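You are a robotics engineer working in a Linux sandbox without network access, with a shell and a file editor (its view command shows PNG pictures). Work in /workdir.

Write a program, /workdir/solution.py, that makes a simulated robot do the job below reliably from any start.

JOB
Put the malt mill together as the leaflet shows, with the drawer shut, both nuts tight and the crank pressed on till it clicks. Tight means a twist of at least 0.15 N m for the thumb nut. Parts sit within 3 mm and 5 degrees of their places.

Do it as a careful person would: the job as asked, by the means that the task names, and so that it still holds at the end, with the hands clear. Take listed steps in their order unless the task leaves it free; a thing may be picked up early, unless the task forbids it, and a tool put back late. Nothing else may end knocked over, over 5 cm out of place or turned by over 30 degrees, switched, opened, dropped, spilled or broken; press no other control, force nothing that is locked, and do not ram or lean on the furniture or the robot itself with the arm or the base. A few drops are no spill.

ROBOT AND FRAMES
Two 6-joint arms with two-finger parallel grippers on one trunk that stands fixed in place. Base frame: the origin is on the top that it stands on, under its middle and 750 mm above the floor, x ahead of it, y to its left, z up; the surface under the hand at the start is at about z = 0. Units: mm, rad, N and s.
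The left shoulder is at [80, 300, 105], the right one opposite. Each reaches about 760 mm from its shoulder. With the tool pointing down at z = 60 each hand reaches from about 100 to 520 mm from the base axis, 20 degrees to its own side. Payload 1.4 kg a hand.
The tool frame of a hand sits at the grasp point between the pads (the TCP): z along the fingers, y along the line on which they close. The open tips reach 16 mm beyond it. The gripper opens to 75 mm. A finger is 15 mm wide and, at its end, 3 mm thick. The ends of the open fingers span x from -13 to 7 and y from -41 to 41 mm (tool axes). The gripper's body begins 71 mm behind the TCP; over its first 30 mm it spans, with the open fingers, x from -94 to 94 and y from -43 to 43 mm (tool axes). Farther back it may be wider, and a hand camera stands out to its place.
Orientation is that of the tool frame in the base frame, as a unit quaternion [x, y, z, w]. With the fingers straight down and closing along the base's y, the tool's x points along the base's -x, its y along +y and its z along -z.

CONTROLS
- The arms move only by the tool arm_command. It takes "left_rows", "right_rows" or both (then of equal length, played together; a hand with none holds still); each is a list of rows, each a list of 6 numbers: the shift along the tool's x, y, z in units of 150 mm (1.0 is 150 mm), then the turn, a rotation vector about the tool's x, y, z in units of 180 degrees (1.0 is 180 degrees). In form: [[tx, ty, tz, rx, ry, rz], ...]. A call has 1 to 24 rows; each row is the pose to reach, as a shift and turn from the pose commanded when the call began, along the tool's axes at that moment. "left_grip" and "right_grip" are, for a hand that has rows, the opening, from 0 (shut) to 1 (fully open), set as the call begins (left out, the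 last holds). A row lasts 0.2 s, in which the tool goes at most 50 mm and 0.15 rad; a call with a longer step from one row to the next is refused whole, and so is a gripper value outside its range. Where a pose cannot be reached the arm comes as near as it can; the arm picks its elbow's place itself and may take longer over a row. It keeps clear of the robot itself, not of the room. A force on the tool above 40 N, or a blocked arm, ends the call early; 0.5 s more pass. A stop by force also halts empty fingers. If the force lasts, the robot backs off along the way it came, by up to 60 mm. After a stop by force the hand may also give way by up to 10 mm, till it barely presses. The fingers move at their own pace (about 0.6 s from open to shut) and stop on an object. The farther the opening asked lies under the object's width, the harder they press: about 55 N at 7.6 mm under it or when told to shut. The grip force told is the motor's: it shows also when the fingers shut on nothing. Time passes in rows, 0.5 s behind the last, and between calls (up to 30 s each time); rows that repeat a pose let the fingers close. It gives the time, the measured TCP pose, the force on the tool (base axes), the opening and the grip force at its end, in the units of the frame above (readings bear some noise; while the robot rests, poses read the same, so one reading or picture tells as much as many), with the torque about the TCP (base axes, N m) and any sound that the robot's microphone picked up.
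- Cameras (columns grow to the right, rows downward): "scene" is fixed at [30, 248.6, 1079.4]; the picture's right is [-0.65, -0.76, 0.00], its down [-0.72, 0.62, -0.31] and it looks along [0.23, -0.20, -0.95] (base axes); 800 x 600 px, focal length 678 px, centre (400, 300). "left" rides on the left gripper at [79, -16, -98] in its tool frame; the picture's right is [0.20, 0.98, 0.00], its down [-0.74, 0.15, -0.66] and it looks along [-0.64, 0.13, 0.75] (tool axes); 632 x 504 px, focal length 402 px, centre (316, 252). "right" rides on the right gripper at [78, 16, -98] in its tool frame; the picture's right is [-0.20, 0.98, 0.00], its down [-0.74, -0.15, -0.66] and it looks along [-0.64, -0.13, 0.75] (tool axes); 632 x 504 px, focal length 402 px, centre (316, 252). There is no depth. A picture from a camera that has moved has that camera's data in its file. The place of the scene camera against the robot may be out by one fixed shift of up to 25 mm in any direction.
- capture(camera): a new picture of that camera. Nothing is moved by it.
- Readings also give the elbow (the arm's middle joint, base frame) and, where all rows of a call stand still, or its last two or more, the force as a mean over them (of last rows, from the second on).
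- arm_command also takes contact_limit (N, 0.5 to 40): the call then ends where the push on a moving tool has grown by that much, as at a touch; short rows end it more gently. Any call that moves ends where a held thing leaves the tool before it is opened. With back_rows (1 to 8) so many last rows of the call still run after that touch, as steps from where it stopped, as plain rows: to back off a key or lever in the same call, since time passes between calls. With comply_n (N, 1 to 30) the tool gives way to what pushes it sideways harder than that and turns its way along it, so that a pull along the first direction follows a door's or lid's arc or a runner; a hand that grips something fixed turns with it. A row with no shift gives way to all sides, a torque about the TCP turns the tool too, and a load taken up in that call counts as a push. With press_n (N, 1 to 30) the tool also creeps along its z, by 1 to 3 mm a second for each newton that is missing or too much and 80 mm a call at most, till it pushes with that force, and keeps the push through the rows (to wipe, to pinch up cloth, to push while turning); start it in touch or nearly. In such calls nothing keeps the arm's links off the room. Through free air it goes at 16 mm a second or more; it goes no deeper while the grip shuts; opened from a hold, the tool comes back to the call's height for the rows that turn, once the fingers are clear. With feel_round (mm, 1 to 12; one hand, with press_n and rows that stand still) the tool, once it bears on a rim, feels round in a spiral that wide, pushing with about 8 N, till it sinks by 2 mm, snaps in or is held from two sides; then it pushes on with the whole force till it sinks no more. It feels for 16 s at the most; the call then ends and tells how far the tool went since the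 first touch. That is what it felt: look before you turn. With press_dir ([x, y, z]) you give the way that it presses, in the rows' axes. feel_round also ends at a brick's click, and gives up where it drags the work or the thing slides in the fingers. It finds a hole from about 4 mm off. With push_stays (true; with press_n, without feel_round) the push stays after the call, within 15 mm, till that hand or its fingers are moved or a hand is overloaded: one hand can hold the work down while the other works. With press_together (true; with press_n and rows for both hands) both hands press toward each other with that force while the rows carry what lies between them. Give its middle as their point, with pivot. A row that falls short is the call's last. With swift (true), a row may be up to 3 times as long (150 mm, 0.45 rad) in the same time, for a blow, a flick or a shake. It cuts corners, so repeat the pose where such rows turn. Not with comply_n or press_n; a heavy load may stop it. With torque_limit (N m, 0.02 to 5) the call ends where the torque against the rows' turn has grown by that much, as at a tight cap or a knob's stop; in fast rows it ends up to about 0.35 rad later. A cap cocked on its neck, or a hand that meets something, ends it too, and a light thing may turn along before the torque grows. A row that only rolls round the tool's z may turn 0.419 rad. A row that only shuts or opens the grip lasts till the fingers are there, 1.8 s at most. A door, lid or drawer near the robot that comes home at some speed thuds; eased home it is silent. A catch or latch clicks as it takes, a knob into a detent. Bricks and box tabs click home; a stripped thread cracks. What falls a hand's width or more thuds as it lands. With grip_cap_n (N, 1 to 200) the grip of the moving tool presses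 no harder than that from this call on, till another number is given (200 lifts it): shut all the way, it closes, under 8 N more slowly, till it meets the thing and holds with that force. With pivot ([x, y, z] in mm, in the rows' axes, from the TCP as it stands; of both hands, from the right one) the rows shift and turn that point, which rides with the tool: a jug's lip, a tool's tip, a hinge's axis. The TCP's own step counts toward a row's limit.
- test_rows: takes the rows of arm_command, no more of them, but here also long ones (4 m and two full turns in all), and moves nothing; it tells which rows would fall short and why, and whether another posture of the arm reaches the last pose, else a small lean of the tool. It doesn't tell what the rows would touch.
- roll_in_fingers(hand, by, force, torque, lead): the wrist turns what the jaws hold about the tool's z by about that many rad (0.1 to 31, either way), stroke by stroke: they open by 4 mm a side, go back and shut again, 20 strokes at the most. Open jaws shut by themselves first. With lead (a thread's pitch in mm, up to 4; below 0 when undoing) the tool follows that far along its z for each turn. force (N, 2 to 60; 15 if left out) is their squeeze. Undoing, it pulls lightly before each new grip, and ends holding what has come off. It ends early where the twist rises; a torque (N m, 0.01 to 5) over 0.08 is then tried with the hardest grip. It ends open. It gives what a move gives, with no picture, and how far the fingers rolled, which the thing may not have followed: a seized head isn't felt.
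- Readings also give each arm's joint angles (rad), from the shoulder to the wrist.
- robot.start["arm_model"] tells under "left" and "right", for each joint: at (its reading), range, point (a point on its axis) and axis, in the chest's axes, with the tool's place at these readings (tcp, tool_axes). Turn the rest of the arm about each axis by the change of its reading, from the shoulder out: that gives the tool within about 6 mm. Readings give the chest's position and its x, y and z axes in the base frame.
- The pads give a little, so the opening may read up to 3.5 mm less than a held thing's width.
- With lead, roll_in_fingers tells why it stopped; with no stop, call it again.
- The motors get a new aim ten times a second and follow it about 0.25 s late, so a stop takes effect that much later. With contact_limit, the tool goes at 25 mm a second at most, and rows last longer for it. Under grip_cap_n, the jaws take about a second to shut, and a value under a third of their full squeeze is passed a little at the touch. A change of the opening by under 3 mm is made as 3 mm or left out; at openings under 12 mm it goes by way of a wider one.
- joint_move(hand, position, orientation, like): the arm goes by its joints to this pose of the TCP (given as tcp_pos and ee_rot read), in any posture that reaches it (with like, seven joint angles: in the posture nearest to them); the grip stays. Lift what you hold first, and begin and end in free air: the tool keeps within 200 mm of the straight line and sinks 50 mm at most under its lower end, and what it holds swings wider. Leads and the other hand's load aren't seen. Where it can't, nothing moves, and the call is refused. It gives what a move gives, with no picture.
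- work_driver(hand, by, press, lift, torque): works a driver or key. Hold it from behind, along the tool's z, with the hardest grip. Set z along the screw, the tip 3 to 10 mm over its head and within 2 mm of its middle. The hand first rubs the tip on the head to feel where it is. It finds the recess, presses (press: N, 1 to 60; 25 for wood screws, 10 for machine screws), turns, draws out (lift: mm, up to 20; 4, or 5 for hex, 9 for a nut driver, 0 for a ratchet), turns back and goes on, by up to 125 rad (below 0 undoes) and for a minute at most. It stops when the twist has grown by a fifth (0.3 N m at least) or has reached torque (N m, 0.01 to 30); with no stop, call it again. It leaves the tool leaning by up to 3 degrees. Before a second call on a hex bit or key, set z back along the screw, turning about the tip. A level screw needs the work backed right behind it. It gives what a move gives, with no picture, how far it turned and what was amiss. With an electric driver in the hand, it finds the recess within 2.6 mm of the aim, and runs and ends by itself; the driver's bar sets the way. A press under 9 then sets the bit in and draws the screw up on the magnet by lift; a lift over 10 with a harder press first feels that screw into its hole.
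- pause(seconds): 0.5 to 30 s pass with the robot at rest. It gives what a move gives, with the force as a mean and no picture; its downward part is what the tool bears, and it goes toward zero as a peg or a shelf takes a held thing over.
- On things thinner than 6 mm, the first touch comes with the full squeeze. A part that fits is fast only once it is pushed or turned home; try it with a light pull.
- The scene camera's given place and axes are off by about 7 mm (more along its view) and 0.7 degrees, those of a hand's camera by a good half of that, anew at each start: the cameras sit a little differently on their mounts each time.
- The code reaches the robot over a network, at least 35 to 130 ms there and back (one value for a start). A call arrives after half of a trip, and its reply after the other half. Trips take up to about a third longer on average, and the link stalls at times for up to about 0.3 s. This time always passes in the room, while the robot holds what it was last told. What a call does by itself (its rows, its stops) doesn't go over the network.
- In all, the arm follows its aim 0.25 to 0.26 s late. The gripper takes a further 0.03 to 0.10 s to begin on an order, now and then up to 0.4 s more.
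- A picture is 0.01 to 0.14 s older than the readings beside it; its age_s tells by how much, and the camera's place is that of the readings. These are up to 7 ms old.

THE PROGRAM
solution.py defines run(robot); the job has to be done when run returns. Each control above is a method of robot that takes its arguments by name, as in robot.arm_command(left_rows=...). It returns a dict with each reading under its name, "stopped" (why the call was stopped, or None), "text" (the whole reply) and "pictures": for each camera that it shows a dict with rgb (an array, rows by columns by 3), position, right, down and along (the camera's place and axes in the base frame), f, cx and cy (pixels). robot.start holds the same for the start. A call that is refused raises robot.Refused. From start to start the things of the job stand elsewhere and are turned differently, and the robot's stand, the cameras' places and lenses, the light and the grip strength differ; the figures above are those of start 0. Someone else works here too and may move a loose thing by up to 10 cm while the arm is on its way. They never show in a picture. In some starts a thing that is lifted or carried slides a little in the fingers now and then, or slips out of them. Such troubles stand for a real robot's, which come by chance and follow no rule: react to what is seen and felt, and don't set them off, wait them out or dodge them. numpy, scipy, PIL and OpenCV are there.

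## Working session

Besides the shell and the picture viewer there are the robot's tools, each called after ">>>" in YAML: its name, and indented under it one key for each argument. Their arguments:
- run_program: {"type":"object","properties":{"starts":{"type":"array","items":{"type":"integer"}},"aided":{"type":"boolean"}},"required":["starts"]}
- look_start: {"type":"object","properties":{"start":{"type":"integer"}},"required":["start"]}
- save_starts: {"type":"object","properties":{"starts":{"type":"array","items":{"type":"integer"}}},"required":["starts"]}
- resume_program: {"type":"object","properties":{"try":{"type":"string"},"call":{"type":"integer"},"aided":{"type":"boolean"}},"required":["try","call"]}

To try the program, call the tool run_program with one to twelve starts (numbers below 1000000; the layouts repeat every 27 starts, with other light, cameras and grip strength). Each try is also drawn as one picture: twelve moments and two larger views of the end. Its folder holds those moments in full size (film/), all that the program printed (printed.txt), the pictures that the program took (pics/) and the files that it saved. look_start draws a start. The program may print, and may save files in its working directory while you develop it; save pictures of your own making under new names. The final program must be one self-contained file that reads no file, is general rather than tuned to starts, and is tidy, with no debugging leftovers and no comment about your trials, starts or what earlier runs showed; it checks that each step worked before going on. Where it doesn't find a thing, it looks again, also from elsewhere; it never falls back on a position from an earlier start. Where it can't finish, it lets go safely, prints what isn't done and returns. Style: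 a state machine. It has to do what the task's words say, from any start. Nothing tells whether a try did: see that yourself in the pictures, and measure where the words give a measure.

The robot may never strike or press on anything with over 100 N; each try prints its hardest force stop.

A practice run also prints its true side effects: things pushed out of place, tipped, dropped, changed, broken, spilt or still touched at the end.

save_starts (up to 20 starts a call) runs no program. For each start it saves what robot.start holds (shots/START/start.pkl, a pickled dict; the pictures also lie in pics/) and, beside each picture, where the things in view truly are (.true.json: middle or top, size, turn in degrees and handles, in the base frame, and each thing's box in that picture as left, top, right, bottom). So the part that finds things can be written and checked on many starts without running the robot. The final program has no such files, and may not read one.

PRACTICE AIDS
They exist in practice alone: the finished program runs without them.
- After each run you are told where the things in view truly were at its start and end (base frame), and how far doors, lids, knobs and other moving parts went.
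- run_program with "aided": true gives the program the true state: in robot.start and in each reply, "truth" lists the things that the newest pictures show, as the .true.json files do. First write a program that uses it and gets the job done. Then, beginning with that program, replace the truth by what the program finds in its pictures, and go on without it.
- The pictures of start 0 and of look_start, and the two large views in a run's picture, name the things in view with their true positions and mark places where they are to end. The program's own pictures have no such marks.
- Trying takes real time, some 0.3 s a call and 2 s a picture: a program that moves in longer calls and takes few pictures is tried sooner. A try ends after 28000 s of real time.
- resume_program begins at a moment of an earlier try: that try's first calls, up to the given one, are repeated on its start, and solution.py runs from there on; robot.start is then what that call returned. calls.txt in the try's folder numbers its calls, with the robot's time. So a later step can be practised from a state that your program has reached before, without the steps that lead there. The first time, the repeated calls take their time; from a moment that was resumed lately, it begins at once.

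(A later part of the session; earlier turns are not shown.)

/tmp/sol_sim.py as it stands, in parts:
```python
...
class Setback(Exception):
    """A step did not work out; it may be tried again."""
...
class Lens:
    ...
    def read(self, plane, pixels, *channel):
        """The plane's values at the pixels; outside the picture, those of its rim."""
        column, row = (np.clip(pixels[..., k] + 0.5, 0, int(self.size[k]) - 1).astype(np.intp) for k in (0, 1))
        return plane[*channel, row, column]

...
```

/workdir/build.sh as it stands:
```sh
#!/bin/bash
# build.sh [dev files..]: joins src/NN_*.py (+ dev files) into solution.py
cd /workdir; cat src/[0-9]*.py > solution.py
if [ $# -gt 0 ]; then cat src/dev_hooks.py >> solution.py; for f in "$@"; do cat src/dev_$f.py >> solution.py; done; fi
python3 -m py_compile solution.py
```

```bash
cd /workdir; cat src/60_world.py
```

```text
# ---------------------------------------------------------------------------------------- world

UNEXPLORED = Shape([box((100, 700), (-650, 650), (0, 70), PAPER), box((160, 700), (-220, 220), (0, 160), PAPER),
                    box((250, 700), (-420, 420), (0, 160), PAPER),
                    hull([(x, y, z) for x, z in ((440, 0), (570, 275), (800, 275), (800, 0)) for y in (-420, 420)], PAPER)], step=100)
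TABLE_SPOTS = np.array([(x, y, 20) for x in range(140, 541, 40) for y in range(-600, 601, 40)], float)
TABLE_LOW, TABLE_HIGH = (100, -600), (560, 600)
FLATNESS = np.diag([0, 0, 1 / 0.3, 1 / (0.05 * DEG), 1 / (0.05 * DEG), 0]) ** 2
GOOD_FIT, SURE_FIT = 0.3, 0.45
TRACE = None
SURPRISE = 40     # a match farther than this from the belief (chi squared) is taken for a false one
NUDGED, SLID = spread(4, 5 * DEG), spread((4, 4, 0), (0, 0, 4 * DEG))
PARKED = np.array([-0.25, -0.45, 1.45, 1.25, PI / 2, 0])
MODEL_DOUBT = spread(0.25, 0.15 * DEG)
SIZE_DOUBT = 0.2  # how far a model's size may be off, which shows as an error in depth


class World:
    """The robot and all it knows of the things on the table."""

    def __init__(self, robot):
        self.robot, self.belief = robot, Belief()
        self.hands = [Hand(self, name) for name in SIDES]
        self.things = []
        self.frame, self.leaflet = self.add("frame", FRAME), self.add("leaflet", LEAFLET)
        self.drawer, self.lid, self.hopper = self.add("drawer", DRAWER), self.add("lid", LID), self.add("hopper", HOPPER)
        self.boards = [self.add("roller board", ROLLER_BOARD), self.add("hopper board", HOPPER_BOARD)]
        self.rollers = [self.add("drive roller", DRIVE_ROLLER), self.add("short roller", SHORT_ROLLER)]
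        self.crank = self.add("crank", CRANK)
        self.caps = [self.add(f"cap {k}", CAP) for k in (1, 2)]
        self.nuts = [self.add(f"nut {k}", NUT) for k in (1, 2)]
        self.standing, self.fitted = [self.frame, *self.boards], []
        self.explored, self.sounds = False, ""

    def add(self, name, shape):
        self.things.append(Thing(self.belief, name, shape))
        return self.things[-1]

    def hear(self, reply):
        self.sounds += str(reply.get("heard", ""))
        for hand in self.hands:
            hand.take_readings(reply)
        for hand in self.hands:
            thing = hand.load
            if thing and hand.opening < 0.4 * hand.pinch.width:
                hand.load = None
                thing.lose()
                raise Setback(f"the {thing.name} slipped out of the fingers")
        return reply

    def solids(self, but=None):
        return [(thing.shape, thing.pose) for thing in self.things if thing.known and thing is not but]

    def obstacles(self, ignore=()):
        """The solids of all things but the ignored ones and what rides on them."""
        known = [(thing.shape, thing.pose) for thing in self.things
                 if thing.known and not any(other and thing.rides_on(other) for other in ignore)]
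        return known if self.explored else known + [(UNEXPLORED, np.eye(4))]

    def match(self, views, shape, guess, J, solids, shift=0):
        """Fits a shape near the guess, whose doubt is that of J @ the belief's errors."""
        cov = shape.moves @ (self.belief.cov(J) + MODEL_DOUBT + shift) @ shape.moves
        to_middle = adjoint(pose(-apply(guess, shape.middle)) @ guess)
        loose = to_middle @ cov @ to_middle.T
        slack = np.sqrt(np.diag(loose) @ np.repeat([1, shape.radius ** 2 / 3], 3))
        starts = [guess] if slack < 2.5 else search(shape, guess[None], loose, views, 0.4 * slack, keep=1 + int(slack > 10))
        depth = np.r_[apply(inv(guess), views[0].camera[:3, 3]) - shape.middle, 0, 0, 0] * SIZE_DOUBT / shape.radius
        fit = max((Fit(shape, start, guess, cov, views, solids, MODEL_DOUBT + np.outer(depth, depth)) for start in starts),
                  key=lambda fit: fit.quality)
        fit.slack, fit.off = slack, log(inv(guess) @ fit.pose)
        if fit.amount:
            off = log(inv(guess) @ fit.pose)
            if off @ np.linalg.solve(cov + np.linalg.inv(fit.information + np.linalg.inv(spread(100, 1))), off) > SURPRISE:
                fit.quality = 0
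        return fit

    def take_in(self, fit, guess, J):
        self.belief.learn(J, fit.information, fit.pull + fit.information @ log(inv(guess) @ fit.pose))

    def measure(self, view, thing, least=GOOD_FIT, shift=None):
        """Matches the thing to the view, where it is believed to be or else within `shift` (a covariance) of that.

        A good match goes into the belief.
        """
        view.hand.model.set_joints(view.q)
        view.place()
        J = thing.seen_from(view.hand.camera)[1]
        solids = self.solids(but=thing) + view.intruders
        fit = self.match([view], thing.shape, thing.pose, J, solids)
        if shift is not None and fit.quality < SURE_FIT:
            wider = self.match([view], thing.shape, thing.pose, J, solids, shift)
            if wider.quality > max(fit.quality + 0.1, least) and wider.amount > 8 + 0.55 * thing.shape.radius:
                thing.doubt(shift)
                fit = wider
        fit.good = fit.quality > least and fit.amount > 12
        if fit.good:
            self.take_in(fit, thing.pose, J)
            view.place()
        if TRACE: TRACE(view, thing, fit)
        return fit

    def look(self, hand, *things, shift=None):
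        """Takes a picture and measures the things in it, which may have been nudged; returns those that were made out."""
        view = hand.snap()
        view.intruders = [(gripper(round(hand.other.opening)), hand.other.pose)]
        usual = [SLID if thing in self.standing else None if thing in self.fitted else NUDGED for thing in things]
        return [thing for thing, nudge in zip(things, usual) if self.measure(view, thing, shift=nudge if shift is None else shift).good]

    def candidates(self, thing, views, low, high, loose=None):
        """The best fits of a thing that lies loose between the table's points `low` and `high`."""
        shape, step, solids = thing.shape, 3 + 0.16 * thing.shape.radius, self.solids(but=thing)
        places = np.array(list(itertools.product(*(np.arange(a, b + step, step) for a, b in zip(low, high)), [0 if thing in self.standing else 7])))
        for view in views:
            view.overlook([(other, T) for other, T in solids if other.materials[0] != BOARD])
        seeds = []
        for up in shape.ups:
            rests = shape.resting(up, 1.3 * step)
            hearts = places + apply(rests[0], shape.pieces[0].mean(0))
            hints = sum(view.colour_scores(shape.materials[0], hearts, step / 2) for view in views)
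            chosen = np.argsort(-hints)[:min(2000, 20000 // len(rests) // len(shape.ups))]
            seeds.append((pose(places[chosen, None]) @ rests).reshape(-1, 4, 4))
        if loose is None:
            lift, tip = (2, 0.01) if thing in self.standing else (8, min(0.2, 14 / shape.radius))
            loose = spread((step, step, lift), (tip, tip, step / shape.radius))

        def best_fits(starts):
            fits = [rough_fit(shape, T, views, solids) for T in starts if not sunk(shape, T, solids)]
            return sorted(fits, key=lambda fit: -fit.merit)

        fits = best_fits(search(shape, np.concatenate(seeds), loose, views, 0.55 * step, keep=5))
        if fits and shape.spin is None:
            middle = apply(fits[0].pose, shape.middle)
            turned = pose(middle) @ QUARTER_TURNS[1:] @ pose(-middle) @ fits[0].pose
            fits += best_fits([search(shape, T[None], loose / 4, views, 0.2 * step)[0] for T in turned])
        return sorted(fits, key=lambda fit: -fit.merit)

    def adopt(self, thing, fit):
        """Takes the fit as the thing's pose, which is then only as sure as the camera that saw it best."""
        view = fit.views[0]
        view.hand.model.set_joints(view.q)
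        thing.put(inv(view.camera) @ fit.pose, spread(1.5, 1.5 / thing.shape.radius), view.hand.camera)
        self.leave(thing)

    def leave(self, thing):
        """From now on the thing stays where it is on the table; if it is one that stands flat, that is a measurement."""
        before = self.belief.P
        for _ in range(3 if thing in self.standing else 0):
            self.belief.P = before.copy()
            flat = levelled(pose((0, 0, -thing.pose[2, 3])) @ thing.pose)
            self.belief.learn(thing.jacobian(), FLATNESS, FLATNESS @ log(inv(thing.pose) @ flat))
        thing.attach(None)

    def find(self, thing, views, low=TABLE_LOW, high=TABLE_HIGH):
        thing.put(None, 0)
        fits = self.candidates(thing, views, low, high); thing.merits = [round(f.merit, 2) for f in fits[:3]]
        if fits and fits[0].merit > (0.25 if thing.shape.radius < 100 else 0.12):
            self.adopt(thing, fits[0])
        return thing.known

    def find_rollers(self, views):
        """The short roller's model fits both; the drive roller is the one on which the long shaft fits best."""
        drive, short = self.rollers
        drive.put(None, 0)
        drive.shape = SHORT_ROLLER
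        found = self.find(short, views) and self.find(drive, views)
        drive.shape = DRIVE_ROLLER
        if not found:
            for roller in self.rollers:
                roller.put(None, 0)
            return
        others = [(shape, T) for shape, T in self.solids() if shape.spin is not X]
        plain = [rough_fit(SHORT_ROLLER, roller.pose, views, others) for roller in self.rollers]
        long = [(rough_fit(DRIVE_ROLLER, plain[k].pose @ turn, views, others), k) for k in (0, 1) for turn in HALF_TURN]
        fit, k = max(long, key=lambda option: option[0].quality / max(plain[option[1]].quality, 0.1))
        self.adopt(drive, fit)
        self.adopt(short, plain[1 - k])

    def share_seen(self, view, thing):
        return view.unhidden(apply(thing.pose, thing.shape.spots[::8]), view.blockers([])).mean()

    def calibrate(self, views, things, rounds):
        """Measures the things in all views, the clearest matches first; each round is (least share in sight, least quality)."""
        done = []
        for share, least in rounds:
            for view, thing in itertools.product(views, things):
                if thing.known and (view, thing) not in done and self.share_seen(view, thing) > share:
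                    if self.measure(view, thing, least).good:
                        done.append((view, thing))
        for view in views:
            view.place()
        return done

    def first_sight(self, views):
        """Finds the frame while the arms are still far from calibrated, in whichever single view shows it best."""
        middle = TABLE_SPOTS[np.abs(TABLE_SPOTS[:, 1]) < 250] + 80 * Z
        best = sorted(views, key=lambda view: -np.maximum(view.colour_scores(GREEN, middle, 6), 0).sum())[:4]
        fits = [fit for view in best for fit in self.candidates(self.frame, [view], (200, -260), (500, 260), spread(20, (0.06, 0.06, 0.15)))]
        fit = max(fits, key=lambda fit: fit.merit * min(fit.amount, 200), default=None)
        if fit and fit.quality > 0.35:
            self.adopt(self.frame, fit)
        return self.frame.known

    def face_frame(self, views):
        """The frame looks much the same from behind; this settles which side is its front."""
        front, back = (rough_fit(FRAME, T, views, self.solids(but=self.frame)) for T in self.frame.pose @ HALF_TURN)
        if back.quality > front.quality:
            self.frame.relabel(HALF_TURN[1])
        return abs(back.quality - front.quality)

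    def learn_mount(self, views):
        """The open fingers, the same in all of a camera's pictures, show how it sits."""
        hand = views[0].hand
        J = -adjoint(hand.camera.local) @ np.eye(len(self.belief.P))[hand.camera.at]
        fit = self.match([View(hand, view.rgb, hand.model.q, None) for view in views], OPEN_FINGERS, hand.pose, J, [])
        if fit.quality > GOOD_FIT / 2:
            self.take_in(fit, hand.pose, J)
        return fit

    def rise(self, hand):
        """Lifts the fingertips straight up from where they start, leaning the tool only as far as the reach asks."""
        start = hand.pose
        lean = unit(np.cross(start[:3, 3] - LINK_ENDS[0] * (1, hand.side, 1), Z))
        postures = []
        for height in np.linspace(start[2, 3], 230, 8)[1:]:
            tools = pose(np.r_[start[:2, 3], height], np.multiply.outer(np.arange(0, 60) * DEG, lean)) @ pose(-start[:3, 3]) @ start
            q = hand.model.solve(tools)
            postures.append(q[np.argmax(joint_room(q) > 0.08)])
        hand.follow(postures, 0.6)

    def tour(self, hand, spots, count, earlier=(), distances=(250, 480)):
        """Takes `count` pictures that, with the earlier ones, show the spots several times, from near and from above."""
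        def worth_of(cameras):
            sight = spots - cameras[..., None, :3, 3]
            return np.clip(-400 * sight[..., 2] / norm(sight) ** 2, 0, 1) ** 2

        wanted, stops = np.ones(len(spots)), []
        for view in earlier:
            wanted *= 1 - 0.7 * worth_of(view.camera) * view.unhidden(spots, view.blockers(self.solids()))
        q = hand.viewpoints(RANDOM.choice(spots, 200, p=wanted / wanted.sum()), distances, 50 * DEG, 500)
        worth = worth_of(hand.model.tool(q) @ hand.camera.local) * hand.shows(q, spots, self.solids())
        for _ in range(count if len(q) else 0):
            best = np.argmax(worth @ wanted)
            stops.append(q[best])
            wanted *= 1 - 0.7 * worth[best]
            worth *= np.minimum(norm(q - q[best]), 1)[:, None]
        views = []
        while stops:
            hand.travel(stops.pop(np.argmin(norm(np.array(stops) - hand.model.q))))
            views.append(hand.snap())
        return views

    def relocate(self, thing):
        """Searches for a thing round where it was last, then farther and farther off."""
        thing.lose()
        views = []
        for reach, count in ((130, 3), (260, 4), (1200, 8)):
            spots = TABLE_SPOTS[norm(TABLE_SPOTS[:, :2] - thing.last_spot[:2]) < reach + thing.shape.radius / 2]
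            fresh = []
            for hand in self.hands:
                own = spots[spots[:, 1] * hand.side > -130]
                if not hand.load and len(own) > 0.5 * len(spots):
                    self.park(hand.other)
                    hand.grip(FULL_OPENING)
                    fresh += self.tour(hand, own, count, views + fresh, (200 + thing.shape.radius, 330 + thing.shape.radius))
            self.calibrate(fresh, self.standing, [(0.2, 0.35)])
            views += fresh
            if fresh and self.find(thing, views, spots[:, :2].min(0) - 20, spots[:, :2].max(0) + 20):
                return
        raise Setback(f"the {thing.name} is not found")

    def observe(self, hand, things, spot, avoid=(), away_from=()):
        """Brings the free hand's camera to where it sees the spot best, across the given lines of sight, and measures the things.

        `avoid` are postures that the other arm is about to take.
        """
        hand.grip(FULL_OPENING)
        q, avoid = hand.viewpoints([spot], (150, 330), 70 * DEG, 600), np.array([hand.other.model.q, *avoid])
        if not len(q):
            return []
        theirs, radii = hand.other.balls(avoid)
        theirs, radii = theirs[:, radii > 8].reshape(1, -1, 3), np.tile(radii[radii > 8], len(avoid))
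        mine, my_radii = hand.balls(q)
        q = q[ball_gap(mine[:, ::3], my_radii[::3], theirs, radii) > 50]
        if not len(q):
            return []
        solids = self.solids() + [(gripper(round(hand.other.opening)), hand.other.pose)]
        sight = spot - (hand.model.tool(q) @ hand.camera.local)[:, :3, 3]
        worth = np.min([norm(np.cross(unit(sight), line)) for line in away_from] + [np.ones(len(q))], 0) / norm(sight)
        for thing in things:
            points = apply(thing.pose, thing.shape.spots + 1.5 * thing.shape.spot_faces)
            nearest = np.argsort(norm(points - spot))
            worth *= np.sqrt(hand.shows(q, points[nearest[:120:4]], solids).mean(1) * hand.shows(q, points[nearest[::16]], solids).mean(1))
        worth *= np.exp(-0.1 * norm(q - hand.model.q))
        hand.travel(q[worth.argmax()])
        return self.look(hand, *things)

    def park(self, hand):
        if norm(hand.model.q - PARKED) > 0.1:
            hand.travel(PARKED)


def sunk(shape, T, solids):
    """Whether a shape at T would be deep in the table or in one of the solids."""
    points = apply(T, shape.spots[::4] - shape.spot_faces[::4])
    inside = np.any([other.heights(apply(inv(at), points)).min(1) < 0 for other, at in solids], 0)
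    return np.mean(inside | (points[:, 2] < -4)) > 0.35


def rough_fit(shape, T, views, solids):
    return Fit(shape, T, T, spread(3, 3 / shape.radius), views, solids, spread(1.2, 0.3 * DEG))
```

```bash
cd /workdir; cat src/20_shapes.py src/30_belief.py
```

```text
# --------------------------------------------------------------------------------- solid models

GREEN, PINE, BRASS, WOOD, METAL, BOARD, PAPER, ROBOT = range(8)
SIGHTS = apply(about(Z, np.arange(300) * PI * (3 - 5 ** 0.5)) @ about(Y, np.arccos(np.linspace(-0.997, 0.997, 300))), Z)


def box(x, y, z, material):
    return np.array(list(itertools.product(x, y, z)), float), material, False


def rod(axis, profile, material, at=(0, 0), sides=16):
    """A turned solid along `axis`; the profile lists (place along the axis, radius)."""
    angles = (np.arange(sides) + 0.5) * 2 * PI / sides
    grow = 2 / (1 + np.cos(PI / sides))
    points = np.array([(at[0] + grow * r * np.cos(a), at[1] + grow * r * np.sin(a), h)
                       for h, r in profile for a in angles])
    return points[:, {"x": [2, 0, 1], "y": [0, 2, 1], "z": [0, 1, 2]}[axis]], material, True


def hull(points, material):
    return np.array(points, float), material, False


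def mirrored(solids, axis):
    return solids + [(points * (1 - 2 * axis), *rest) for points, *rest in solids]


class Shape:
    """A union of convex solids, sampled along its edges and over its faces.

    holes: (centre, normal, radius) of bore mouths, which count as edges only.
    spin: the axis round which it looks the same.  twins: the turns that leave it as it is.
    ups: those of its axes that may point up when it lies loose.
    """

    def __init__(self, solids, holes=(), spin=None, twins=(np.eye(4),), ups=(Z,), step=2.0):
        self.spin, self.twins, self.ups, self.step = spin, np.array(twins), ups, step
        self.moves = np.eye(6) if spin is None else np.diag(np.r_[1, 1, 1, 1 - spin])
        self.pieces = [points for points, _, _ in solids]
        self.corners = np.vstack(self.pieces)
        self.low, self.high = self.corners.min(0), self.corners.max(0)
        self.middle = (self.low + self.high) / 2
        self.radius = norm(self.corners - self.middle).max()
        self.marks = self.middle + 0.7 * self.radius * np.array([X, -X, Y, Z] if spin is None else [spin, -spin])
        faces = [self._faces(points) for points, _, _ in solids]
        self.planes = np.vstack(faces).astype(np.float32)
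        self.first_plane = np.cumsum([0] + [len(f) for f in faces[:-1]])
        self.materials = np.array([material for _, material, _ in solids])
        self._sample_edges(solids, faces, holes)
        self._sample_faces(solids)

    @staticmethod
    def _faces(points):
        planes = ConvexHull(points).equations
        same = np.abs(planes[:, None] - planes) @ [1, 1, 1, 0.01] < 1e-4
        return planes[~np.tril(same, -1).any(1)]

    def _sample_edges(self, solids, faces, holes):
        rows = []
        for (points, _, smooth), planes in zip(solids, faces):
            touch = np.abs(points @ planes[:, :3].T + planes[:, 3]) < 1e-3
            for i, j in zip(*np.nonzero(np.triu(touch.T.astype(int) @ touch >= 2, 1))):
                ends, normals = points[touch[:, i] & touch[:, j]], planes[[i, j], :3]
                along = ends @ np.cross(*normals)
                a, b = ends[along.argmin()], ends[along.argmax()]
                count = max(1, round(norm(b - a) / self.step))
                soft = normals[0] @ normals[1] > (0.8 if smooth else 0.95)
                rows += [np.r_[a + (b - a) * (k + 0.5) / count, unit(b - a), normals.ravel(), soft, norm(b - a) / count]
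                         for k in range(count)]
        rows = np.array(rows)
        # An edge that is buried, or flush with a neighbour of the same stuff, cannot be seen.
        angles = (np.arange(12) + 0.5)[:, None, None] * PI / 6
        ring = rows[:, :3] + 0.25 * (np.cos(angles) * rows[:, 6:9] + np.sin(angles) * np.cross(rows[:, 3:6], rows[:, 6:9]))
        heights = self.heights(ring.reshape(-1, 3)).reshape(12, len(rows), -1)
        inside, stuff = heights.min(2) < 0, self.materials[heights.argmin(2)]
        mixed = np.where(inside, stuff, -1).max(0) > np.where(inside, stuff, 99).min(0)
        blunt = (rows[:, 6:9] * rows[:, 9:12]).sum(1) > 0.76
        rows = rows[(inside.sum(0) < 12) & ((inside.sum(0) != 6) | mixed | blunt)]
        doubles = [j for i, j in cKDTree(rows[:, :3]).query_pairs(0.45 * self.step)
                   if not rows[i, 12] and abs(rows[i, 3:6] @ rows[j, 3:6]) > 0.999
                   and norm(np.cross(rows[i, :3] - rows[j, :3], rows[i, 3:6])) < 0.05]
        rows = list(np.delete(rows, doubles, 0))
        for centre, normal, radius in holes:
            for out in apply(about(normal, np.arange(12) * PI / 6), unit(np.cross(normal, (1, 2, 3)))):
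                rows.append(np.r_[centre + radius * out, np.cross(normal, out), normal, normal, 0, radius * PI / 6])
        rows = np.array(rows)
        self.edges, self.edge_ways, self.edge_faces = rows[:, :3], rows[:, 3:6], rows[:, 6:12].reshape(-1, 2, 3)
        self.edge_soft, self.edge_lengths = rows[:, 12] > 0, rows[:, 13]

    def _sample_faces(self, solids, count=700):
        hulls = [ConvexHull(points) for points, _, _ in solids]
        triangles = np.vstack([h.points[h.simplices] for h in hulls])
        normals = np.vstack([h.equations[:, :3] for h in hulls])
        stuff = np.concatenate([np.full(len(h.simplices), m) for h, m in zip(hulls, self.materials)])
        areas = norm(np.cross(triangles[:, 1] - triangles[:, 0], triangles[:, 2] - triangles[:, 0]))
        chosen = RANDOM.choice(len(areas), count, p=areas / areas.sum())
        points = (RANDOM.dirichlet([1, 1, 1], count)[:, :, None] * triangles[chosen]).sum(1)
        bare = self.heights(points + 0.3 * normals[chosen]).min(1) > 0
        self.spots, self.spot_faces, self.spot_materials = points[bare], normals[chosen][bare], stuff[chosen][bare]

    def heights(self, points):
        """How far each point is outside each solid (at least); negative inside."""
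        over = points.astype(np.float32) @ self.planes[:, :3].T + self.planes[:, 3]
        return np.maximum.reduceat(over, self.first_plane, axis=1)

    def hides(self, eye, points, grow=-0.12):
        """Whether the shape, grown by `grow`, stands between the eye and each point."""
        over = (self.planes[:, :3] @ eye + self.planes[:, 3] - grow).astype(np.float32)
        slope = (points - eye).astype(np.float32) @ self.planes[:, :3].T
        with np.errstate(divide="ignore", invalid="ignore"):
            cut = -over / slope
        enter = np.maximum.reduceat(np.where(slope < 0, cut, 0), self.first_plane, axis=1)
        leave = np.minimum.reduceat(np.where(slope >= 0, cut, np.inf), self.first_plane, axis=1)
        return (enter < np.minimum(leave, 1)).any(1)

    def seen_edges(self, eye):
        facing = ((eye - self.edges)[:, None] * self.edge_faces).sum(2) > 0
        found = np.nonzero(np.where(self.edge_soft, facing[:, 0] != facing[:, 1], facing.any(1)))[0]
        return found[~self.hides(eye, self.edges[found])]

    def seen_spots(self, eye):
        found = np.nonzero((unit(eye - self.spots) * self.spot_faces).sum(1) > 0.15)[0]
        return found[~self.hides(eye, self.spots[found])]

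    def sketches(self):
        """For each of the SIGHTS, a few of the edge samples and face spots that are seen from there."""
        edges, spots = [], []
        for sight in SIGHTS:
            eye = self.middle + sight * (250 + self.radius)
            found = self.seen_edges(eye)
            shown = np.cumsum(self.edge_lengths[found] * norm(np.cross(self.edge_ways[found], sight)))
            edges.append(found[np.searchsorted(shown, (np.arange(56) + 0.5) / 56 * shown[-1])])
            found = self.seen_spots(eye)
            shown = np.cumsum(np.maximum(self.spot_faces[found] @ sight, 0.01))
            spots.append(found[np.searchsorted(shown, (np.arange(20) + 0.5) / 20 * shown[-1])])
        return (*(np.float32(table) for table in (self.edges[edges], self.edge_ways[edges], self.spots[spots])), self.spot_materials[spots])

    def sketch(self, sights):
        nearest = (sights @ SIGHTS.T).argmax(1)
        return [table[nearest] for table in self.sketches]

    def resting(self, up, step):
        """Poses on the table, with the first solid over the origin and `up` up, turned in steps of about `step` mm."""
        lying = levelled(about(Y, 1e-6), up)
        lying = pose(-np.r_[apply(lying, self.pieces[0].mean(0))[:2], apply(lying, self.corners)[:, 2].min()]) @ lying
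        span = 2 * PI / (len(self.twins) if abs(up[2]) else 1)
        count = 1 if self.spin is not None and abs(up @ self.spin) else int(span * self.radius / step) + 1
        return about(Z, np.arange(count) * span / count) @ lying

    def skin(self):
        """Points all over the outside, for collision tests."""
        points = np.vstack([self.corners, self.edges, self.spots])
        cells = np.round(points / np.clip(self.radius / 10, 3, 7))
        return points[np.unique(cells, axis=0, return_index=True)[1]]


HALF_TURN = about(Z, [0, PI])
QUARTER_TURNS = about(Z, np.arange(4) * PI / 2)

# The frame: x along the rollers with the crank at +x, the drawer's mouth at -y, z up from its foot.
SLOT_Y, AXLE_Z, STUD_X, CHEEK_TOP, STUD_TOP, LEDGE_Z = 16.6, 106.6, 53.2, 132.6, 154.0, 86.1
FRAME = Shape(
    [box((-85, 85), (-60, 60), (0, 7.4), WOOD), box((-85, 85), (47, 60), (0, 73.5), WOOD),
     box((-64, -60.2), (-48, 48), (73.5, CHEEK_TOP), GREEN), box((60.2, 64), (0, 48), (73.5, CHEEK_TOP), GREEN)]
    + mirrored([box((71.5, 85), (-60, 60), (0, 73.5), WOOD), box((41.8, 85), (-60, 60), (60.4, 73.5), WOOD),
                box((42.3, 64), (-48, 48), (73.5, 101.9), GREEN), box((42.3, 64), (-11.3, 11.3), (73.5, CHEEK_TOP), GREEN),
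                *mirrored([box((42.3, 64), (21.9, 48), (73.5, CHEEK_TOP), GREEN)], Y),
                rod("z", [(CHEEK_TOP, 2.9), (STUD_TOP - 1, 2.9), (STUD_TOP, 2)], METAL, (STUD_X, 0), 12)], X)
    + mirrored([box((-85, 85), (33.8, 60), (60.4, 73.5), WOOD), box((-43, 43), (33.5, 48), (73.5, LEDGE_Z), GREEN),
                box((-43, 43), (42.7, 48), (73.5, 96.4), GREEN)], Y))
ROLLER_BODY = rod("x", [(-41, 14.5), (-39.6, 15.9), (39.6, 15.9), (41, 14.5)], METAL, sides=20)
SHORT_ROLLER = Shape([ROLLER_BODY, rod("x", [(-59, 4.6), (59, 4.6)], METAL, sides=12)], spin=X, twins=HALF_TURN)
DRIVE_ROLLER = Shape([ROLLER_BODY, rod("x", [(-59, 4.6), (88.2, 4.6)], METAL, sides=12),
                      rod("x", [(88.2, 7.8), (92.3, 7.8)], BRASS, sides=12),
                      rod("x", [(92.3, 3.6), (105, 3.6)], METAL, sides=12)], spin=X)
CAP = Shape([box((-11, 11), (-44, 44), (0, 12.1), GREEN)] + mirrored([box((-5.1, 5.1), (11.8, 21.5), (-19.9, 0), BRASS)], Y),
            holes=[(12.1 * Z, Z, 3.5), (0 * Z, -Z, 3.5)], twins=HALF_TURN, ups=(Z, X, -Z))
NUT = Shape([rod("z", [(-2.7, 10.5), (7.5, 10.5)], BRASS, sides=20), rod("z", [(-7.5, 6.7), (-2.7, 6.7)], BRASS)],
            holes=[(7.5 * Z, Z, 2.9), (-7.5 * Z, -Z, 2.9)], spin=Z, ups=(Z, X, -Z))
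CRANK = Shape([rod("x", [(0, 11), (20, 11)], GREEN), box((13, 19.6), (-6.4, 6.4), (-80.7, 0), GREEN),
               rod("x", [(19.6, 6.9), (26.5, 11), (71.1, 11), (78, 6.9)], PINE, (0, -73.2))], holes=[(0 * X, -X, 5)],
              ups=(Y, -Y))
DRAWER = Shape([box((-70.1, 70.1), (-50.3, 54.3), (0, 4.1), PINE), box((-70.1, 70.1), (49.5, 54.3), (0, 51.1), PINE),
                box((-74.5, 74.5), (-58.2, -50.3), (0, 54.3), PINE),
                rod("y", [(-72.1, 4.9), (-58.2, 4.9)], BRASS, (0, 27.1), 12), rod("y", [(-81.3, 9.8), (-72.1, 9.8)], BRASS, (0, 27.1))]
               + mirrored([box((65.3, 70.1), (-50.3, 54.3), (0, 51.1), PINE)], X))
HOPPER_LEVELS = [(40.9, 40.1, 40.7), (40.9, 40.1, 77), (60, 60, 125), (60, 60, 143)]
HOPPER = Shape(
    mirrored([box((-40.9, 40.9), (36.8, 40.1), (0, 40.7), METAL)]
             + [hull([(s * (x - t), y - t, z) for x, y, z in pair for s in (-1, 1) for t in (0, 3.3)], METAL)
                for pair in itertools.pairwise(HOPPER_LEVELS)], Y)
    + mirrored([hull([(x - t, s * (y - t), z) for x, y, z in pair for s in (-1, 1) for t in (0, 3.3)], METAL)
                for pair in itertools.pairwise(HOPPER_LEVELS)], X), twins=HALF_TURN, step=3)
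LID = Shape([box((-63, 63), (-63, 63), (0, 8), PINE), box((-55, 55), (-55, 55), (-6.2, 0), PINE),
             rod("z", [(8, 6.5), (19, 6.5)], WOOD, sides=12), rod("z", [(19, 11.4), (31.6, 11.4)], WOOD)],
            twins=QUARTER_TURNS, step=3)
BOARD_TOP = 8
ROLLER_BOARD = Shape(
    [box((-120, 120), (-150, 150), (0, BOARD_TOP), BOARD)]
    + [box((x - 10.8, x + 10.8), (80, 100), (8, 32.3), PINE) for x in (-75, -20)]
    + [rod("z", [(32.3, 2.7), (40, 2.7)], PINE, (x, 90), 8) for x in (-75, -20)]
    + [rod("z", [(8, 2.1), (14.6, 2.1)], PINE, (-75, y), 8) for y in (-50, -110)]
    + [box((x + a, x + b), (y - 4.8, y + 4.8), (8, top), PINE) for x in (-8, 57) for y in (-60, -110)
       for a, b, top in ((-22.3, -15.6, 24.3), (15.6, 22.3, 24.3), (-22.3, 22.3, 14))], step=4)
HOPPER_BOARD = Shape([box((-150, 150), (-150, 150), (0, BOARD_TOP), BOARD)]
                     + [box((x - 4.9, x + 4.9), (45, 125), (8, 17), PINE) for x in (-40.4, -109.8)], step=4)
LEAFLET = Shape([hull([(x, y, z) for x in (-210, 210) for y, z in ((-96, 0), (38, 265), (96, 0))], PAPER)], step=6)
FIXTURES = Shape([rod("z", [(0, 55), (900, 55)], ROBOT)]
                 + mirrored([rod("z", [(0, 45), (130, 45)], ROBOT, (60, 300)), box((20, 100), (195, 405), (0, 22), ROBOT)], Y),
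                 step=50)

# A finger's sections in the tool's axes: z, back x, front x, inner and outer y beyond half the opening.
FINGER = np.array([(16, -5, 6, 0.1, 2.7), (2, -17.2, 6.3, 0, 4.9), (-10, -28, 6.3, 0.75, 7), (-28, -44, 6.3, 1.8, 14.1),
                   (-45, -61.5, 6.2, 3, 21.6), (-56, -94, 6.3, 3.6, 25.7), (-72, -94, 6.5, 5, 25.2)])
FULL_OPENING = 75


def finger_solids(opening, sections=FINGER):
    return mirrored([hull([(x, opening / 2 + y, row[0]) for row in pair for x in row[1:3] for y in row[3:]], ROBOT)
                     for pair in itertools.pairwise(sections)], Y)


def gripper_solids(opening):
    return finger_solids(opening) + [box((-94, 13), (-70, 70), (-90, -62), ROBOT)]


OPEN_FINGERS = Shape(finger_solids(FULL_OPENING, FINGER[:5]))


@functools.cache
def gripper(opening):
    return Shape(gripper_solids(opening), step=20)


@functools.cache
def hand_balls(side, opening):
    """The gripper and its camera as balls (x, y, z, radius) in the tool's axes; the fingers come first."""
    balls = []
    for z in (16, 12, 8, 3, -3, -10, -18, -27, -36, -45, -56, -68):
        back, front, inner, outer = (np.interp(-z, -FINGER[:, 0], FINGER[:, k]) for k in range(1, 5))
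        for x in np.linspace(back, front, int((front - back) / (5 if z > 0 else 12)) + 2):
            balls += [(x, s * (opening / 2 + y), z, 0) for s in (-1, 1) for y in (inner, outer)]
    balls += [(x, y, -84, 15) for x in (-82, -56, -30, -4) for y in (-39, -13, 13, 39)]
    balls += [(x, -16 * side, -110, r) for x, r in ((10, 12), (30, 12), (50, 12), (80, 22))]
    return np.array(balls + [(-44, 0, z, 33) for z in (-115, -140, -165)] + [(-78, 0, -105, 22)])


# The rest of an arm as (link, point on it, radius).
ARM_BALLS = ([(1, (0, 0, z), 42) for z in (60, 110, 160, 210, 264)] + [(2, (-60, 0, z), 38) for z in (45, 95, 145, 195, 245)]
             + [(3, (x, 0, 70), 36) for x in (-35, 0, 35)])


# --------------------------------------------------------------------------------------- belief

class Belief:
    """A Kalman filter over the errors of all that is estimated; each item owns a slice of it."""

    def __init__(self):
        self.items, self.P = [], np.zeros((0, 0))

    def add(self, item, cov):
        item.belief, item.at = self, slice(len(self.P), len(self.P) + len(cov))
        self.items.append(item)
        self.P = np.pad(self.P, (0, len(cov)))
        self.P[item.at, item.at] = cov

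    def cov(self, J):
        return J @ self.P @ J.T

    def learn(self, J, information, pull):
        """Takes in a measurement of J @ error, given as information matrix and vector."""
        PJ = self.P @ J.T
        gain = PJ @ np.linalg.inv(np.eye(len(J)) + information @ J @ PJ)
        self.P -= gain @ information @ PJ.T
        self.P = (self.P + self.P.T) / 2
        change = gain @ pull
        for item in self.items:
            item.correct(change[item.at])

    def restate(self, at, J, noise=0):
        """The error in slice `at` becomes J @ error, plus fresh noise."""
        self.P[at] = J @ self.P
        self.P[:, at] = self.P @ J.T
        self.P[at, at] += noise


class Thing:
    """A rigid thing with a pose on its parent: an arm's tool, another thing, or None for the table."""

    def __init__(self, belief, name, shape, parent=None, local=None, cov=np.zeros((6, 6))):
        self.name, self.shape, self.parent, self.local = name, shape, parent, local
        self.last_spot = np.array([300.0, 0, 0])
        belief.add(self, cov)

    @property
    def known(self):
        return self.local is not None and (not isinstance(self.parent, Thing) or self.parent.known)

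    @property
    def pose(self):
        return self.parent.pose @ self.local if self.parent else self.local

    @property
    def middle(self):
        return apply(self.pose, self.shape.middle)

    def rides_on(self, other):
        return self is other or self.parent is other or isinstance(self.parent, Thing) and self.parent.rides_on(other)

    def correct(self, change):
        if self.local is not None:
            self.local = self.local @ exp(change)

    def jacobian(self):
        J = np.eye(len(self.belief.P))[self.at]
        return J + adjoint(inv(self.local)) @ self.parent.jacobian() if self.parent else J

    def seen_from(self, other):
        """This thing's pose in the other's axes, and how that depends on the filter's errors."""
        T = inv(other.pose) @ self.pose
        return T, self.jacobian() - adjoint(inv(T)) @ other.jacobian()

    def attach(self, parent, noise=0):
        """From now on it moves with `parent`."""
        local, J = self.seen_from(parent) if parent else (self.pose, self.jacobian())
        self.parent, self.local = parent, local
        self.belief.restate(self.at, J, noise)

    def put(self, local, cov, parent=None):
        """Forgets all about it but this."""
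        self.parent, self.local = parent, local
        self.belief.restate(self.at, np.zeros((6, len(self.belief.P))), cov)

    def lose(self):
        """It is not where it was believed to be."""
        if self.known:
            self.last_spot = self.middle
        self.put(None, 0)

    @contextlib.contextmanager
    def supposed(self, local):
        """For planning: lets it be somewhere else for a while."""
        actual, self.local = self.local, local
        try:
            yield
        finally:
            self.local = actual

    def relabel(self, turn):
        """Gives the thing, which has not moved, axes that are turned by `turn`."""
        self.local = self.local @ turn
        self.belief.restate(self.at, adjoint(inv(turn)) @ np.eye(len(self.belief.P))[self.at])

    def doubt(self, cov):
        self.belief.P[self.at, self.at] += cov


class ArmModel:
    """Where an arm's tool truly is, given its joint readings.

    Its errors: joint offsets (6), give of joints 2 to 5 under weight (4), the foot's shift and tilt
    (5), a small rest (6) that holds only near the present posture, and the gears' play (6), which
    changes with every move.
    """
    GIVE = np.array([0.08, 0.2, 0.3, 0.9]) * DEG
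    DOUBT = np.r_[np.array([1, 1, 1.5, 3, 3, 3]) * DEG, np.array([0.06, 0.12, 0.3, 0.5]) * DEG, 10, 10, 5, 0.7 * DEG, 0.7 * DEG]
    REST = np.array([0.7, 0.7, 0.7, 0.2 * DEG, 0.2 * DEG, 0.2 * DEG, *np.array([0.11, 0.03, 0.03, 0.06, 0.12, 0.12]) * DEG])

    def __init__(self, belief, side, q):
        self.side, self.q = side, q
        self.errors = np.r_[np.zeros(6), self.GIVE, np.zeros(17)]
        belief.add(self, np.diag(np.r_[self.DOUBT, self.REST] ** 2))

    def correct(self, change):
        self.errors = self.errors + change

    def set_joints(self, q):
        keep = np.exp(-norm(q - self.q) / np.repeat([0.8, 0.02], 6))
        rest = slice(self.at.stop - 12, self.at.stop)
        self.belief.restate(rest, keep[:, None] * np.eye(len(self.belief.P))[rest], np.diag(self.REST ** 2 * (1 - keep ** 2)))
        self.errors[15:] *= keep
        self.q = q

    def _foot(self):
        pivot = LINK_ENDS[0] * (1, self.side, 1)
        return pose(pivot + self.errors[10:13], np.r_[self.errors[13:15], 0]) @ pose(-pivot)

    def _bend(self, q):
        return self.errors[:6] + self.errors[21:] + np.r_[0, self.errors[6:10], 0] * gravity_torques(self.side, q)

    def links(self, q):
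        foot = self._foot()
        chain = [foot @ T for T in links(self.side, q + self._bend(q))]
        return chain[:-1] + [chain[-1] @ exp(self.errors[15:21])]

    def tool(self, q):
        return self.links(q)[-1]

    @property
    def pose(self):
        return self.tool(self.q)

    def solve(self, T):
        """The joint readings at which the tool is truly at T."""
        q = joints_for(self.side, inv(self._foot()) @ T @ exp(-self.errors[15:21]))
        return q - self._bend(np.nan_to_num(q) - self.errors[:6])

    def jacobian(self):
        chain = self.links(self.q)
        in_tool = [adjoint(inv(chain[-1]) @ T) for T in chain[:6] + [pose(chain[0][:3, 3])]]
        joints = np.array([A[:, 3:] @ axis for A, axis in zip(in_tool, joint_axes(self.side))]).T
        J = np.zeros((6, len(self.belief.P)))
        J[:, self.at] = np.hstack([joints, (joints * gravity_torques(self.side, self.q))[:, 1:5], in_tool[6][:, :5], np.eye(6), joints])
        return J
```

```bash
cd /workdir; cat dev/sim.py dev/summ.py dev/pl.py; cat src/dev_hooks.py
```

```text
from pl import *
import solution as S, traceback
S.TRACE=None if '-q' in sys.argv else (lambda *a:0); S.VERBOSE=False; S.dev_state=lambda w:None
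class Sim(Job):
    def survey(s): pass
    def relocate(s,t):
        if not t.known: t.put(pose((300,-200,8+7.5)),spread(.3,.003))
    def look(s,hand,*things,shift=None):
        for t in things: s.belief.P[t.at]=0; s.belief.P[:,t.at]=0
        s.belief.P*=0; return list(things)
    def twist(s,h,ax,a,p=1.3): Job.twist(s,h,ax,a,p); s.nut=1; return h.load is None
    def screw(s,n,h): s.want=None; m,_=s.best_stroke(n,s.frame.pose@h); s.want=(m.hand,21); Job.screw(s,n,h); n.local=h; s.want=None
    def insert(s,*a): Job.insert(s,*a); s.sounds="snap"
    def hear(s,r):
        for h in s.hands:
            if r[h.name+'_gripper_width']==0 and getattr(s,'want',None) and s.want[0] is h: r[h.name+'_gripper_width']=s.want[1]
        return Job.hear(s,r)
    def pick(s,move,thing):
        s.want=None; move.hand.grip(move.pinch.wide); s.want=(move.hand,move.pinch.width); Job.pick(s,move,thing)
    def push(s,*a): s.want=None; return Job.push(s,*a)
    def guide(s,hand,goal,way,*a,**k):
        hand.line(goal if k.get('give')!=2.5 and 'most' not in k else pose(-4*way)@goal); return 0
    def drag(s,path): print('   drag',len(path)*5); Job.drag(s,path)
if __name__=='__main__':
  S.FRAME_FRICTION=0
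  for i in eval(sys.argv[1]):
    print('== layout',i); w=world(i,Sim); t0=time.time()
    for h in w.hands: w.robot.T[h.name]=links(h.side,PARKED)[-1]; w.robot.r[h.name+'_joint angles']=np.insert(PARKED,2,0); w.robot.r[h.name+'_tcp_pos']=w.robot.T[h.name][:3,3]; w.robot.r[h.name+'_contact_force']=w.robot.r[h.name+'_ft_torque']=[0,0,0]; h.model.errors[:]=0
    w.hear(w.robot.r)
    try: w.run()
    except Exception: print(traceback.format_exc()[-900:])
    print('   %.0f s'%(time.time()-t0),flush=True)
import sys,re
for f in sys.argv[1:]:
    out=''
    for l in open(f):
        l=l.rstrip()
        if l.startswith('=='): out+='\n'+l[10:]+':'
        elif m:=re.match(r'\s+stand \[\s*(\S+)\s+(\S+)\s*\] (\S+)',l): out+=' @%d,%d,%d'%tuple(float(x) for x in m.groups())
        elif m:=re.match(r'\s+fetch (\w+).*? (\S+) (left|right) .*lean (\d+) (\S+)',l): out+=' %s%s%s/%s%s'%(m[1][:3],m[3][0].upper(),m[2],m[4],'*' if m[5]=='stopover' else '')
        elif m:=re.match(r'\s+stroke (\w)\w+ (\d+)',l): out+='(%s%s)'%m.groups()
        elif re.match(r'\s+drag \d',l): out+='d'
        elif re.match(r'\s+\d+ s',l): out+=l
        elif not l.startswith('   ') and 'put together' not in l: out+=' !'+l[:70]
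    print(out)
from lay import *
from fake import Fake
from solution import *
import solution
def world(i,kind=None):
    w=(kind or Worker)(Fake(i)); w.explored=True
    for t in layout(i):
        th=[u for u in w.things if u.shape is SH[t['name']] and not u.known]
        if not th: continue
        T=tpose(t)
        if th[0].shape in (CAP,NUT) and t['tilt']>60:
            T=pose(t['centre'])@about(Z,t['yaw']*DEG)@about(Y,-t['tilt']*DEG)@pose(-th[0].shape.middle)
        th[0].put(T,spread(.3,.003))
    for h in w.hands: h.model.set_joints(np.array([-0.25,-0.45,1.45,1.25,PI/2,0]))
    return w
def seats(w):
    f=w.frame; spins=about(X,np.arange(-2,3)*PI/12); home=pose((0,-9.7,8.3)); A=np.arange(-12,12)*PI/12
    return [(w.drawer,Seat(f,home,(0,-122,0),[45,55,65,75],detours=inv(home)@drawer_at_mouth(4,-6,4,1)),pose((0,-9.7,7.4))),
     (w.rollers[0],Seat(f,pose((0,-SLOT_Y,AXLE_Z))@spins,(0,0,46),[0,6,11,15,18,21]),pose((0,-SLOT_Y,AXLE_Z))),
     (w.rollers[1],Seat(f,pose((0,SLOT_Y,AXLE_Z))@HALF_TURN[:,None]@spins,(0,0,46),[0,6,11,15,18,21]),pose((0,SLOT_Y,AXLE_Z))),
     *[(c,Seat(f,pose((x,0,CHEEK_TOP))@HALF_TURN,(0,0,26),[0,3,6]),pose((x,0,CHEEK_TOP))) for c,x in zip(w.caps,(-STUD_X,STUD_X))],
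     *[(c,Seat(f,pose((x,0,152.2))@about(Z,A),(0,0,19),[8],detours=about(Z,[-SWEEP,SWEEP])),pose((x,0,152.2))) for c,x in zip(w.nuts,(-STUD_X,STUD_X))],
     (w.crank,Seat(f,pose((92.3,-SLOT_Y,AXLE_Z))@about(X,A),(20,0,0),[4],abs(A)),pose((92.3,-SLOT_Y,AXLE_Z))),
     (w.hopper,Seat(f,pose((0,0,LEDGE_Z))@HALF_TURN,(0,0,82),[0,5]),pose((0,0,LEDGE_Z))),
     (w.lid,Seat(f,pose((0,0,229.1))@QUARTER_TURNS,(0,0,15)),pose((0,0,229.1)))]
ln=lambda T:np.degrees(np.arccos(np.clip(-T[2,2],-1,1)))
def pokes(w):
    f=w.frame; out=''
    for t,seat in ((w.drawer,Seat(f,pose((0,-9.7,7.4)),(0,-55,0))),(w.crank,Seat(f,pose((92.3,-SLOT_Y,AXLE_Z)),(6,0,0)))):
        m=plan(w.hands,t,seat.along(seat.poses[0],seat.length),seat,POKES); out+=' %s%4.1f'%(m.hand.name[0],m.cost) if m.hand else ' -----'
    return out
if __name__=='__main__':
  i=int(sys.argv[1]); print('             ',*['%-5s'%n for n in 'draw drive short cap- cap+ nut- nut+ crank hopp lid pdraw pcran'.split()])
  for x,y in eval(sys.argv[2]):
   for yaw in eval(sys.argv[3]):
    w=world(i); t0=time.time()
    w.frame.put(pose((x,y,0),(0,0,yaw*DEG)),0); out=''
    for t,seat,end in seats(w):
        if t.known:
            m=plan(w.hands,t,t.pose,seat)
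            out+=' %s%4.1f'%(m.hand.name[0],m.cost) if m.hand and m.cost<99 else ' -----'
            if t is w.crank and m.hand: ca=' (%d)'%np.degrees(log(m.home)[3])
            elif t is w.crank: ca=''
        t.put(end,0,w.frame)
        if t is w.crank: pk=pokes(w)
    print('%3d %4d %4d'%(x,y,yaw),out+pk+ca,'%.0fs'%(time.time()-t0),flush=True)


# ======================================================================= development only
import os, pickle, sys, time, glob
np.set_printoptions(precision=1, suppress=True, linewidth=190)
class Spy:
    """Counts calls, keeps truth and a light log."""
    def __init__(s, robot):
        s.robot, s.start, s.Refused, s.calls, s.log, s.last, s.now = robot, robot.start, robot.Refused, 0, [], robot.start, []
        s.note(robot.start)
    def note(s, r):
        if r.get('truth'): s.now = r['truth']
    def __getattr__(s, name):
        if name.startswith('__') or name in ('robot', 'now'): raise AttributeError(name)
        def call(**kw):
            r = getattr(s.robot, name)(**kw); s.calls += 1; s.note(r)
            if name not in ('test_rows', 'capture'):
                s.last = r
                extra = {a: b for a, b in r.items() if a not in s.start and not any(w in a for w in ('joints allow', 'mean force', 'stops so far', 'stopped in', 'truth'))}
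                if r['stopped'] or extra: print('  !', s.calls, str(r['stopped'])[:150], str(extra)[:260])
            return r
        return call
def dev_names(w):
    return {**{id(t): ('thing', i) for i, t in enumerate(w.things)}, **{id(h.model): ('model', i) for i, h in enumerate(w.hands)}}
class DevPickler(pickle.Pickler):
    def persistent_id(s, o):
        if isinstance(o, Spy): return 'spy'
        if isinstance(o, type) and globals().get(o.__name__) is o and o.__module__ == World.__module__: return 'class:' + o.__name__
        if isinstance(o, Shape): return 'shape:' + next((k for k, v in globals().items() if v is o), '')
        if isinstance(o, Pinch): return next('pinch:%d:%d' % (i, j) for i, l in enumerate(PINCHES.values()) for j, p in enumerate(l) if p is o)
        if isinstance(o, (View, Fit, Poke)): return 'none'
def dev_load(path, spy):
    for n in ('feed_nut', 'press_crank'):
        if not hasattr(Job, n): setattr(Job, n, lambda s: 0)
    class U(pickle.Unpickler):
        def persistent_load(s, k):
            a = k.split(':')
            if a[0] == 'pinch': return list(PINCHES.values())[int(a[1])][int(a[2])]
            return spy if k == 'spy' else None if k == 'none' else globals().get(a[1])
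    calls, w = U(open(path, 'rb')).load(); spy.calls = calls
    w.views = []; w.sounds = ''
    for h in w.hands: h.__dict__.pop('lag', 0)
    return w
def checkpoint(w, label):
    r = w.hear(w.robot.pause(seconds=0.5))
    DevPickler(open('ck_%d_%.2f.pkl' % (w.robot.calls, r['t']), 'wb')).dump((w.robot.calls, w))
    print('== CK', label, 'call', w.robot.calls, 't %.0f real %.0f' % (r['t'], time.time() - T0))
def dev_world(robot, kind):
    spy = Spy(robot)
    if robot.start['t'] < 1: return kind(spy), False
    found = []
    for f in glob.glob('/workdir/runs/*/ck_*.pkl'):
        if abs(float(f.split('_')[-1][:-4]) - robot.start['t']) < 1.5:
            w = dev_load(f, spy); found.append((sum(norm(h.told_pose[:3, 3] - robot.start[h.name + '_tcp_pos']) for h in w.hands), -os.path.getmtime(f), f))
    f = min(found)[2]; w = dev_load(f, spy); w.hear(robot.start); print('resumed', f, round(min(found)[0], 1)); return w, True
T0 = time.time(); VERBOSE = False
def dev_draw(view, solids, name, scale=2):
    im = cv2.resize(np.ascontiguousarray(view.rgb[:, :, ::-1]), None, fx=scale, fy=scale, interpolation=cv2.INTER_CUBIC)
    for k, (sh, T) in enumerate(solids):
        I = sh.seen_edges(apply(inv(T), view.camera[:3, 3])); I = I[view.unhidden(apply(T, sh.edges[I]), view.blockers(solids[:k] + solids[k + 1:] + view.intruders))]
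        for p in (view.lens.pixels(apply(inv(view.camera) @ T, sh.edges[I])) + .5) * scale: cv2.circle(im, (int(p[0]), int(p[1])), 1, (0, 0, 255), -1)
    cv2.imwrite(name, im)
def dev_trace(view, thing, fit):
    w = view.hand.world
    if not w.explored: return
    if not fit.good or fit.quality < .4 or norm(fit.off[:3]) > 2.5 or norm(fit.off[3:]) > 1.5 * DEG: print('    see', w.robot.calls, view.hand.name[0], thing.name, 'q %.2f a %d slack %.1f' % (fit.quality, fit.amount, fit.slack), fit.off * np.repeat([1, 57.3], 3), '' if fit.good else 'BAD')
    dev_draw(view, w.solids(), 'v%03d.jpg' % w.robot.calls)
    pickle.dump(dict(rgb=view.rgb, camera=view.camera, tool=view.tool, f=view.lens.f, opening=view.opening, things={t.name: t.pose for t in w.things if t.known}), open('v%03d.pkl' % w.robot.calls, 'wb'))
TRACE = dev_trace
def tr(r, n): return [(t['centre'], t['yaw'], t['tilt']) for t in r.now if n in t['name']]
def err(t, home): return log(inv(home) @ t.local) * np.repeat([1, 57.3], 3)
def lean(T): return round(np.degrees(np.arccos(-T[2, 2])))
def dev_state(w):
    if w.state.__name__ in CK and not isinstance(w.robot.robot, FAKES): checkpoint(w, w.state.__name__ + ' ' + w.task.label)
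CK = ('fetch', 'stand_frame', 'feed', 'fasten'); FAKES = ()
def run(robot):
    w, resumed = dev_world(robot, Job)
    if resumed: dev_renew(w)
    w.run()
def dev_renew(w):
    """New task table for an old checkpoint."""
    old, k, state, move, stood = w.tasks, w.tasks.index(w.task), w.state.__name__, w.move, w.stood_for and w.tasks.index(w.stood_for)
    w.tasks = w.list_tasks(); w.task = w.tasks[k]; w.stood_for = None if stood is None else w.tasks[stood]
    for a, b in zip(old, w.tasks): b.part, b.done, b.parts, b.fed = a.part, a.done, a.parts, getattr(a, 'fed', False)
    w.state = getattr(w, state); w.sounds = ''; w.fitted = [t.part for t in w.tasks if t.done]
```

```bash
cd /workdir; ./build.sh 0; cd dev; export OMP_NUM_THREADS=1 OPENBLAS_NUM_THREADS=1
cat > simA.py <<'E'
import sim, solution as S, traceback, sys
orig=S.Setback.__init__
def init(s,*a):
    orig(s,*a)
    if 'reach' in a[0]: print('   WHERE',[ (f.name,f.lineno) for f in traceback.extract_stack()[-6:-1]])
S.Setback.__init__=init
exec(open('sim.py').read().split("if __name__=='__main__':")[0]); exec('if 1:'+open('sim.py').read().split("if __name__=='__main__':")[1])
E
timeout 500 python3 simA.py "[1,5]" 2>&1 | grep -E "WHERE|nut|==" | head -30
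```

```text
== layout 1
   fetch nut 2 2.1 left [-2.1 -3.6 12.6] lean 23 8.0
      nut 0 [-0.  0.  7.] [] [0 0 0]
   fetch nut 1 1.6 right [ 0.   2.8 13. ] lean 15 8.0
   WHERE [('<module>', 7), ('run', 2116), ('feed', 2220), ('release', 1870), ('line', 1051)]
a thumb nut: the right arm cannot reach along its line
   fetch nut 1 1.4 right [-4.8  2.8 11.9] lean 30 8.0
      nut 0 [-0.  0.  7.] [] [0 0 0]
== layout 5
   fetch nut 2 1.9 left [ 1.4  2.5 13. ] lean 15 8.0
   WHERE [('<module>', 7), ('run', 2116), ('feed', 2220), ('release', 1870), ('line', 1051)]
a thumb nut: the left arm cannot reach along its line
   fetch nut 2 1.5 left [-3.   3.  12.6] lean 23 8.0
      nut 0 [-0.  0.  7.] [] [0 0 0]
   fetch nut 1 1.9 right [ 4.1 -1.1 12.6] lean 23 8.0
      nut 0 [0. 0. 7.] [] [0 0 0]
```

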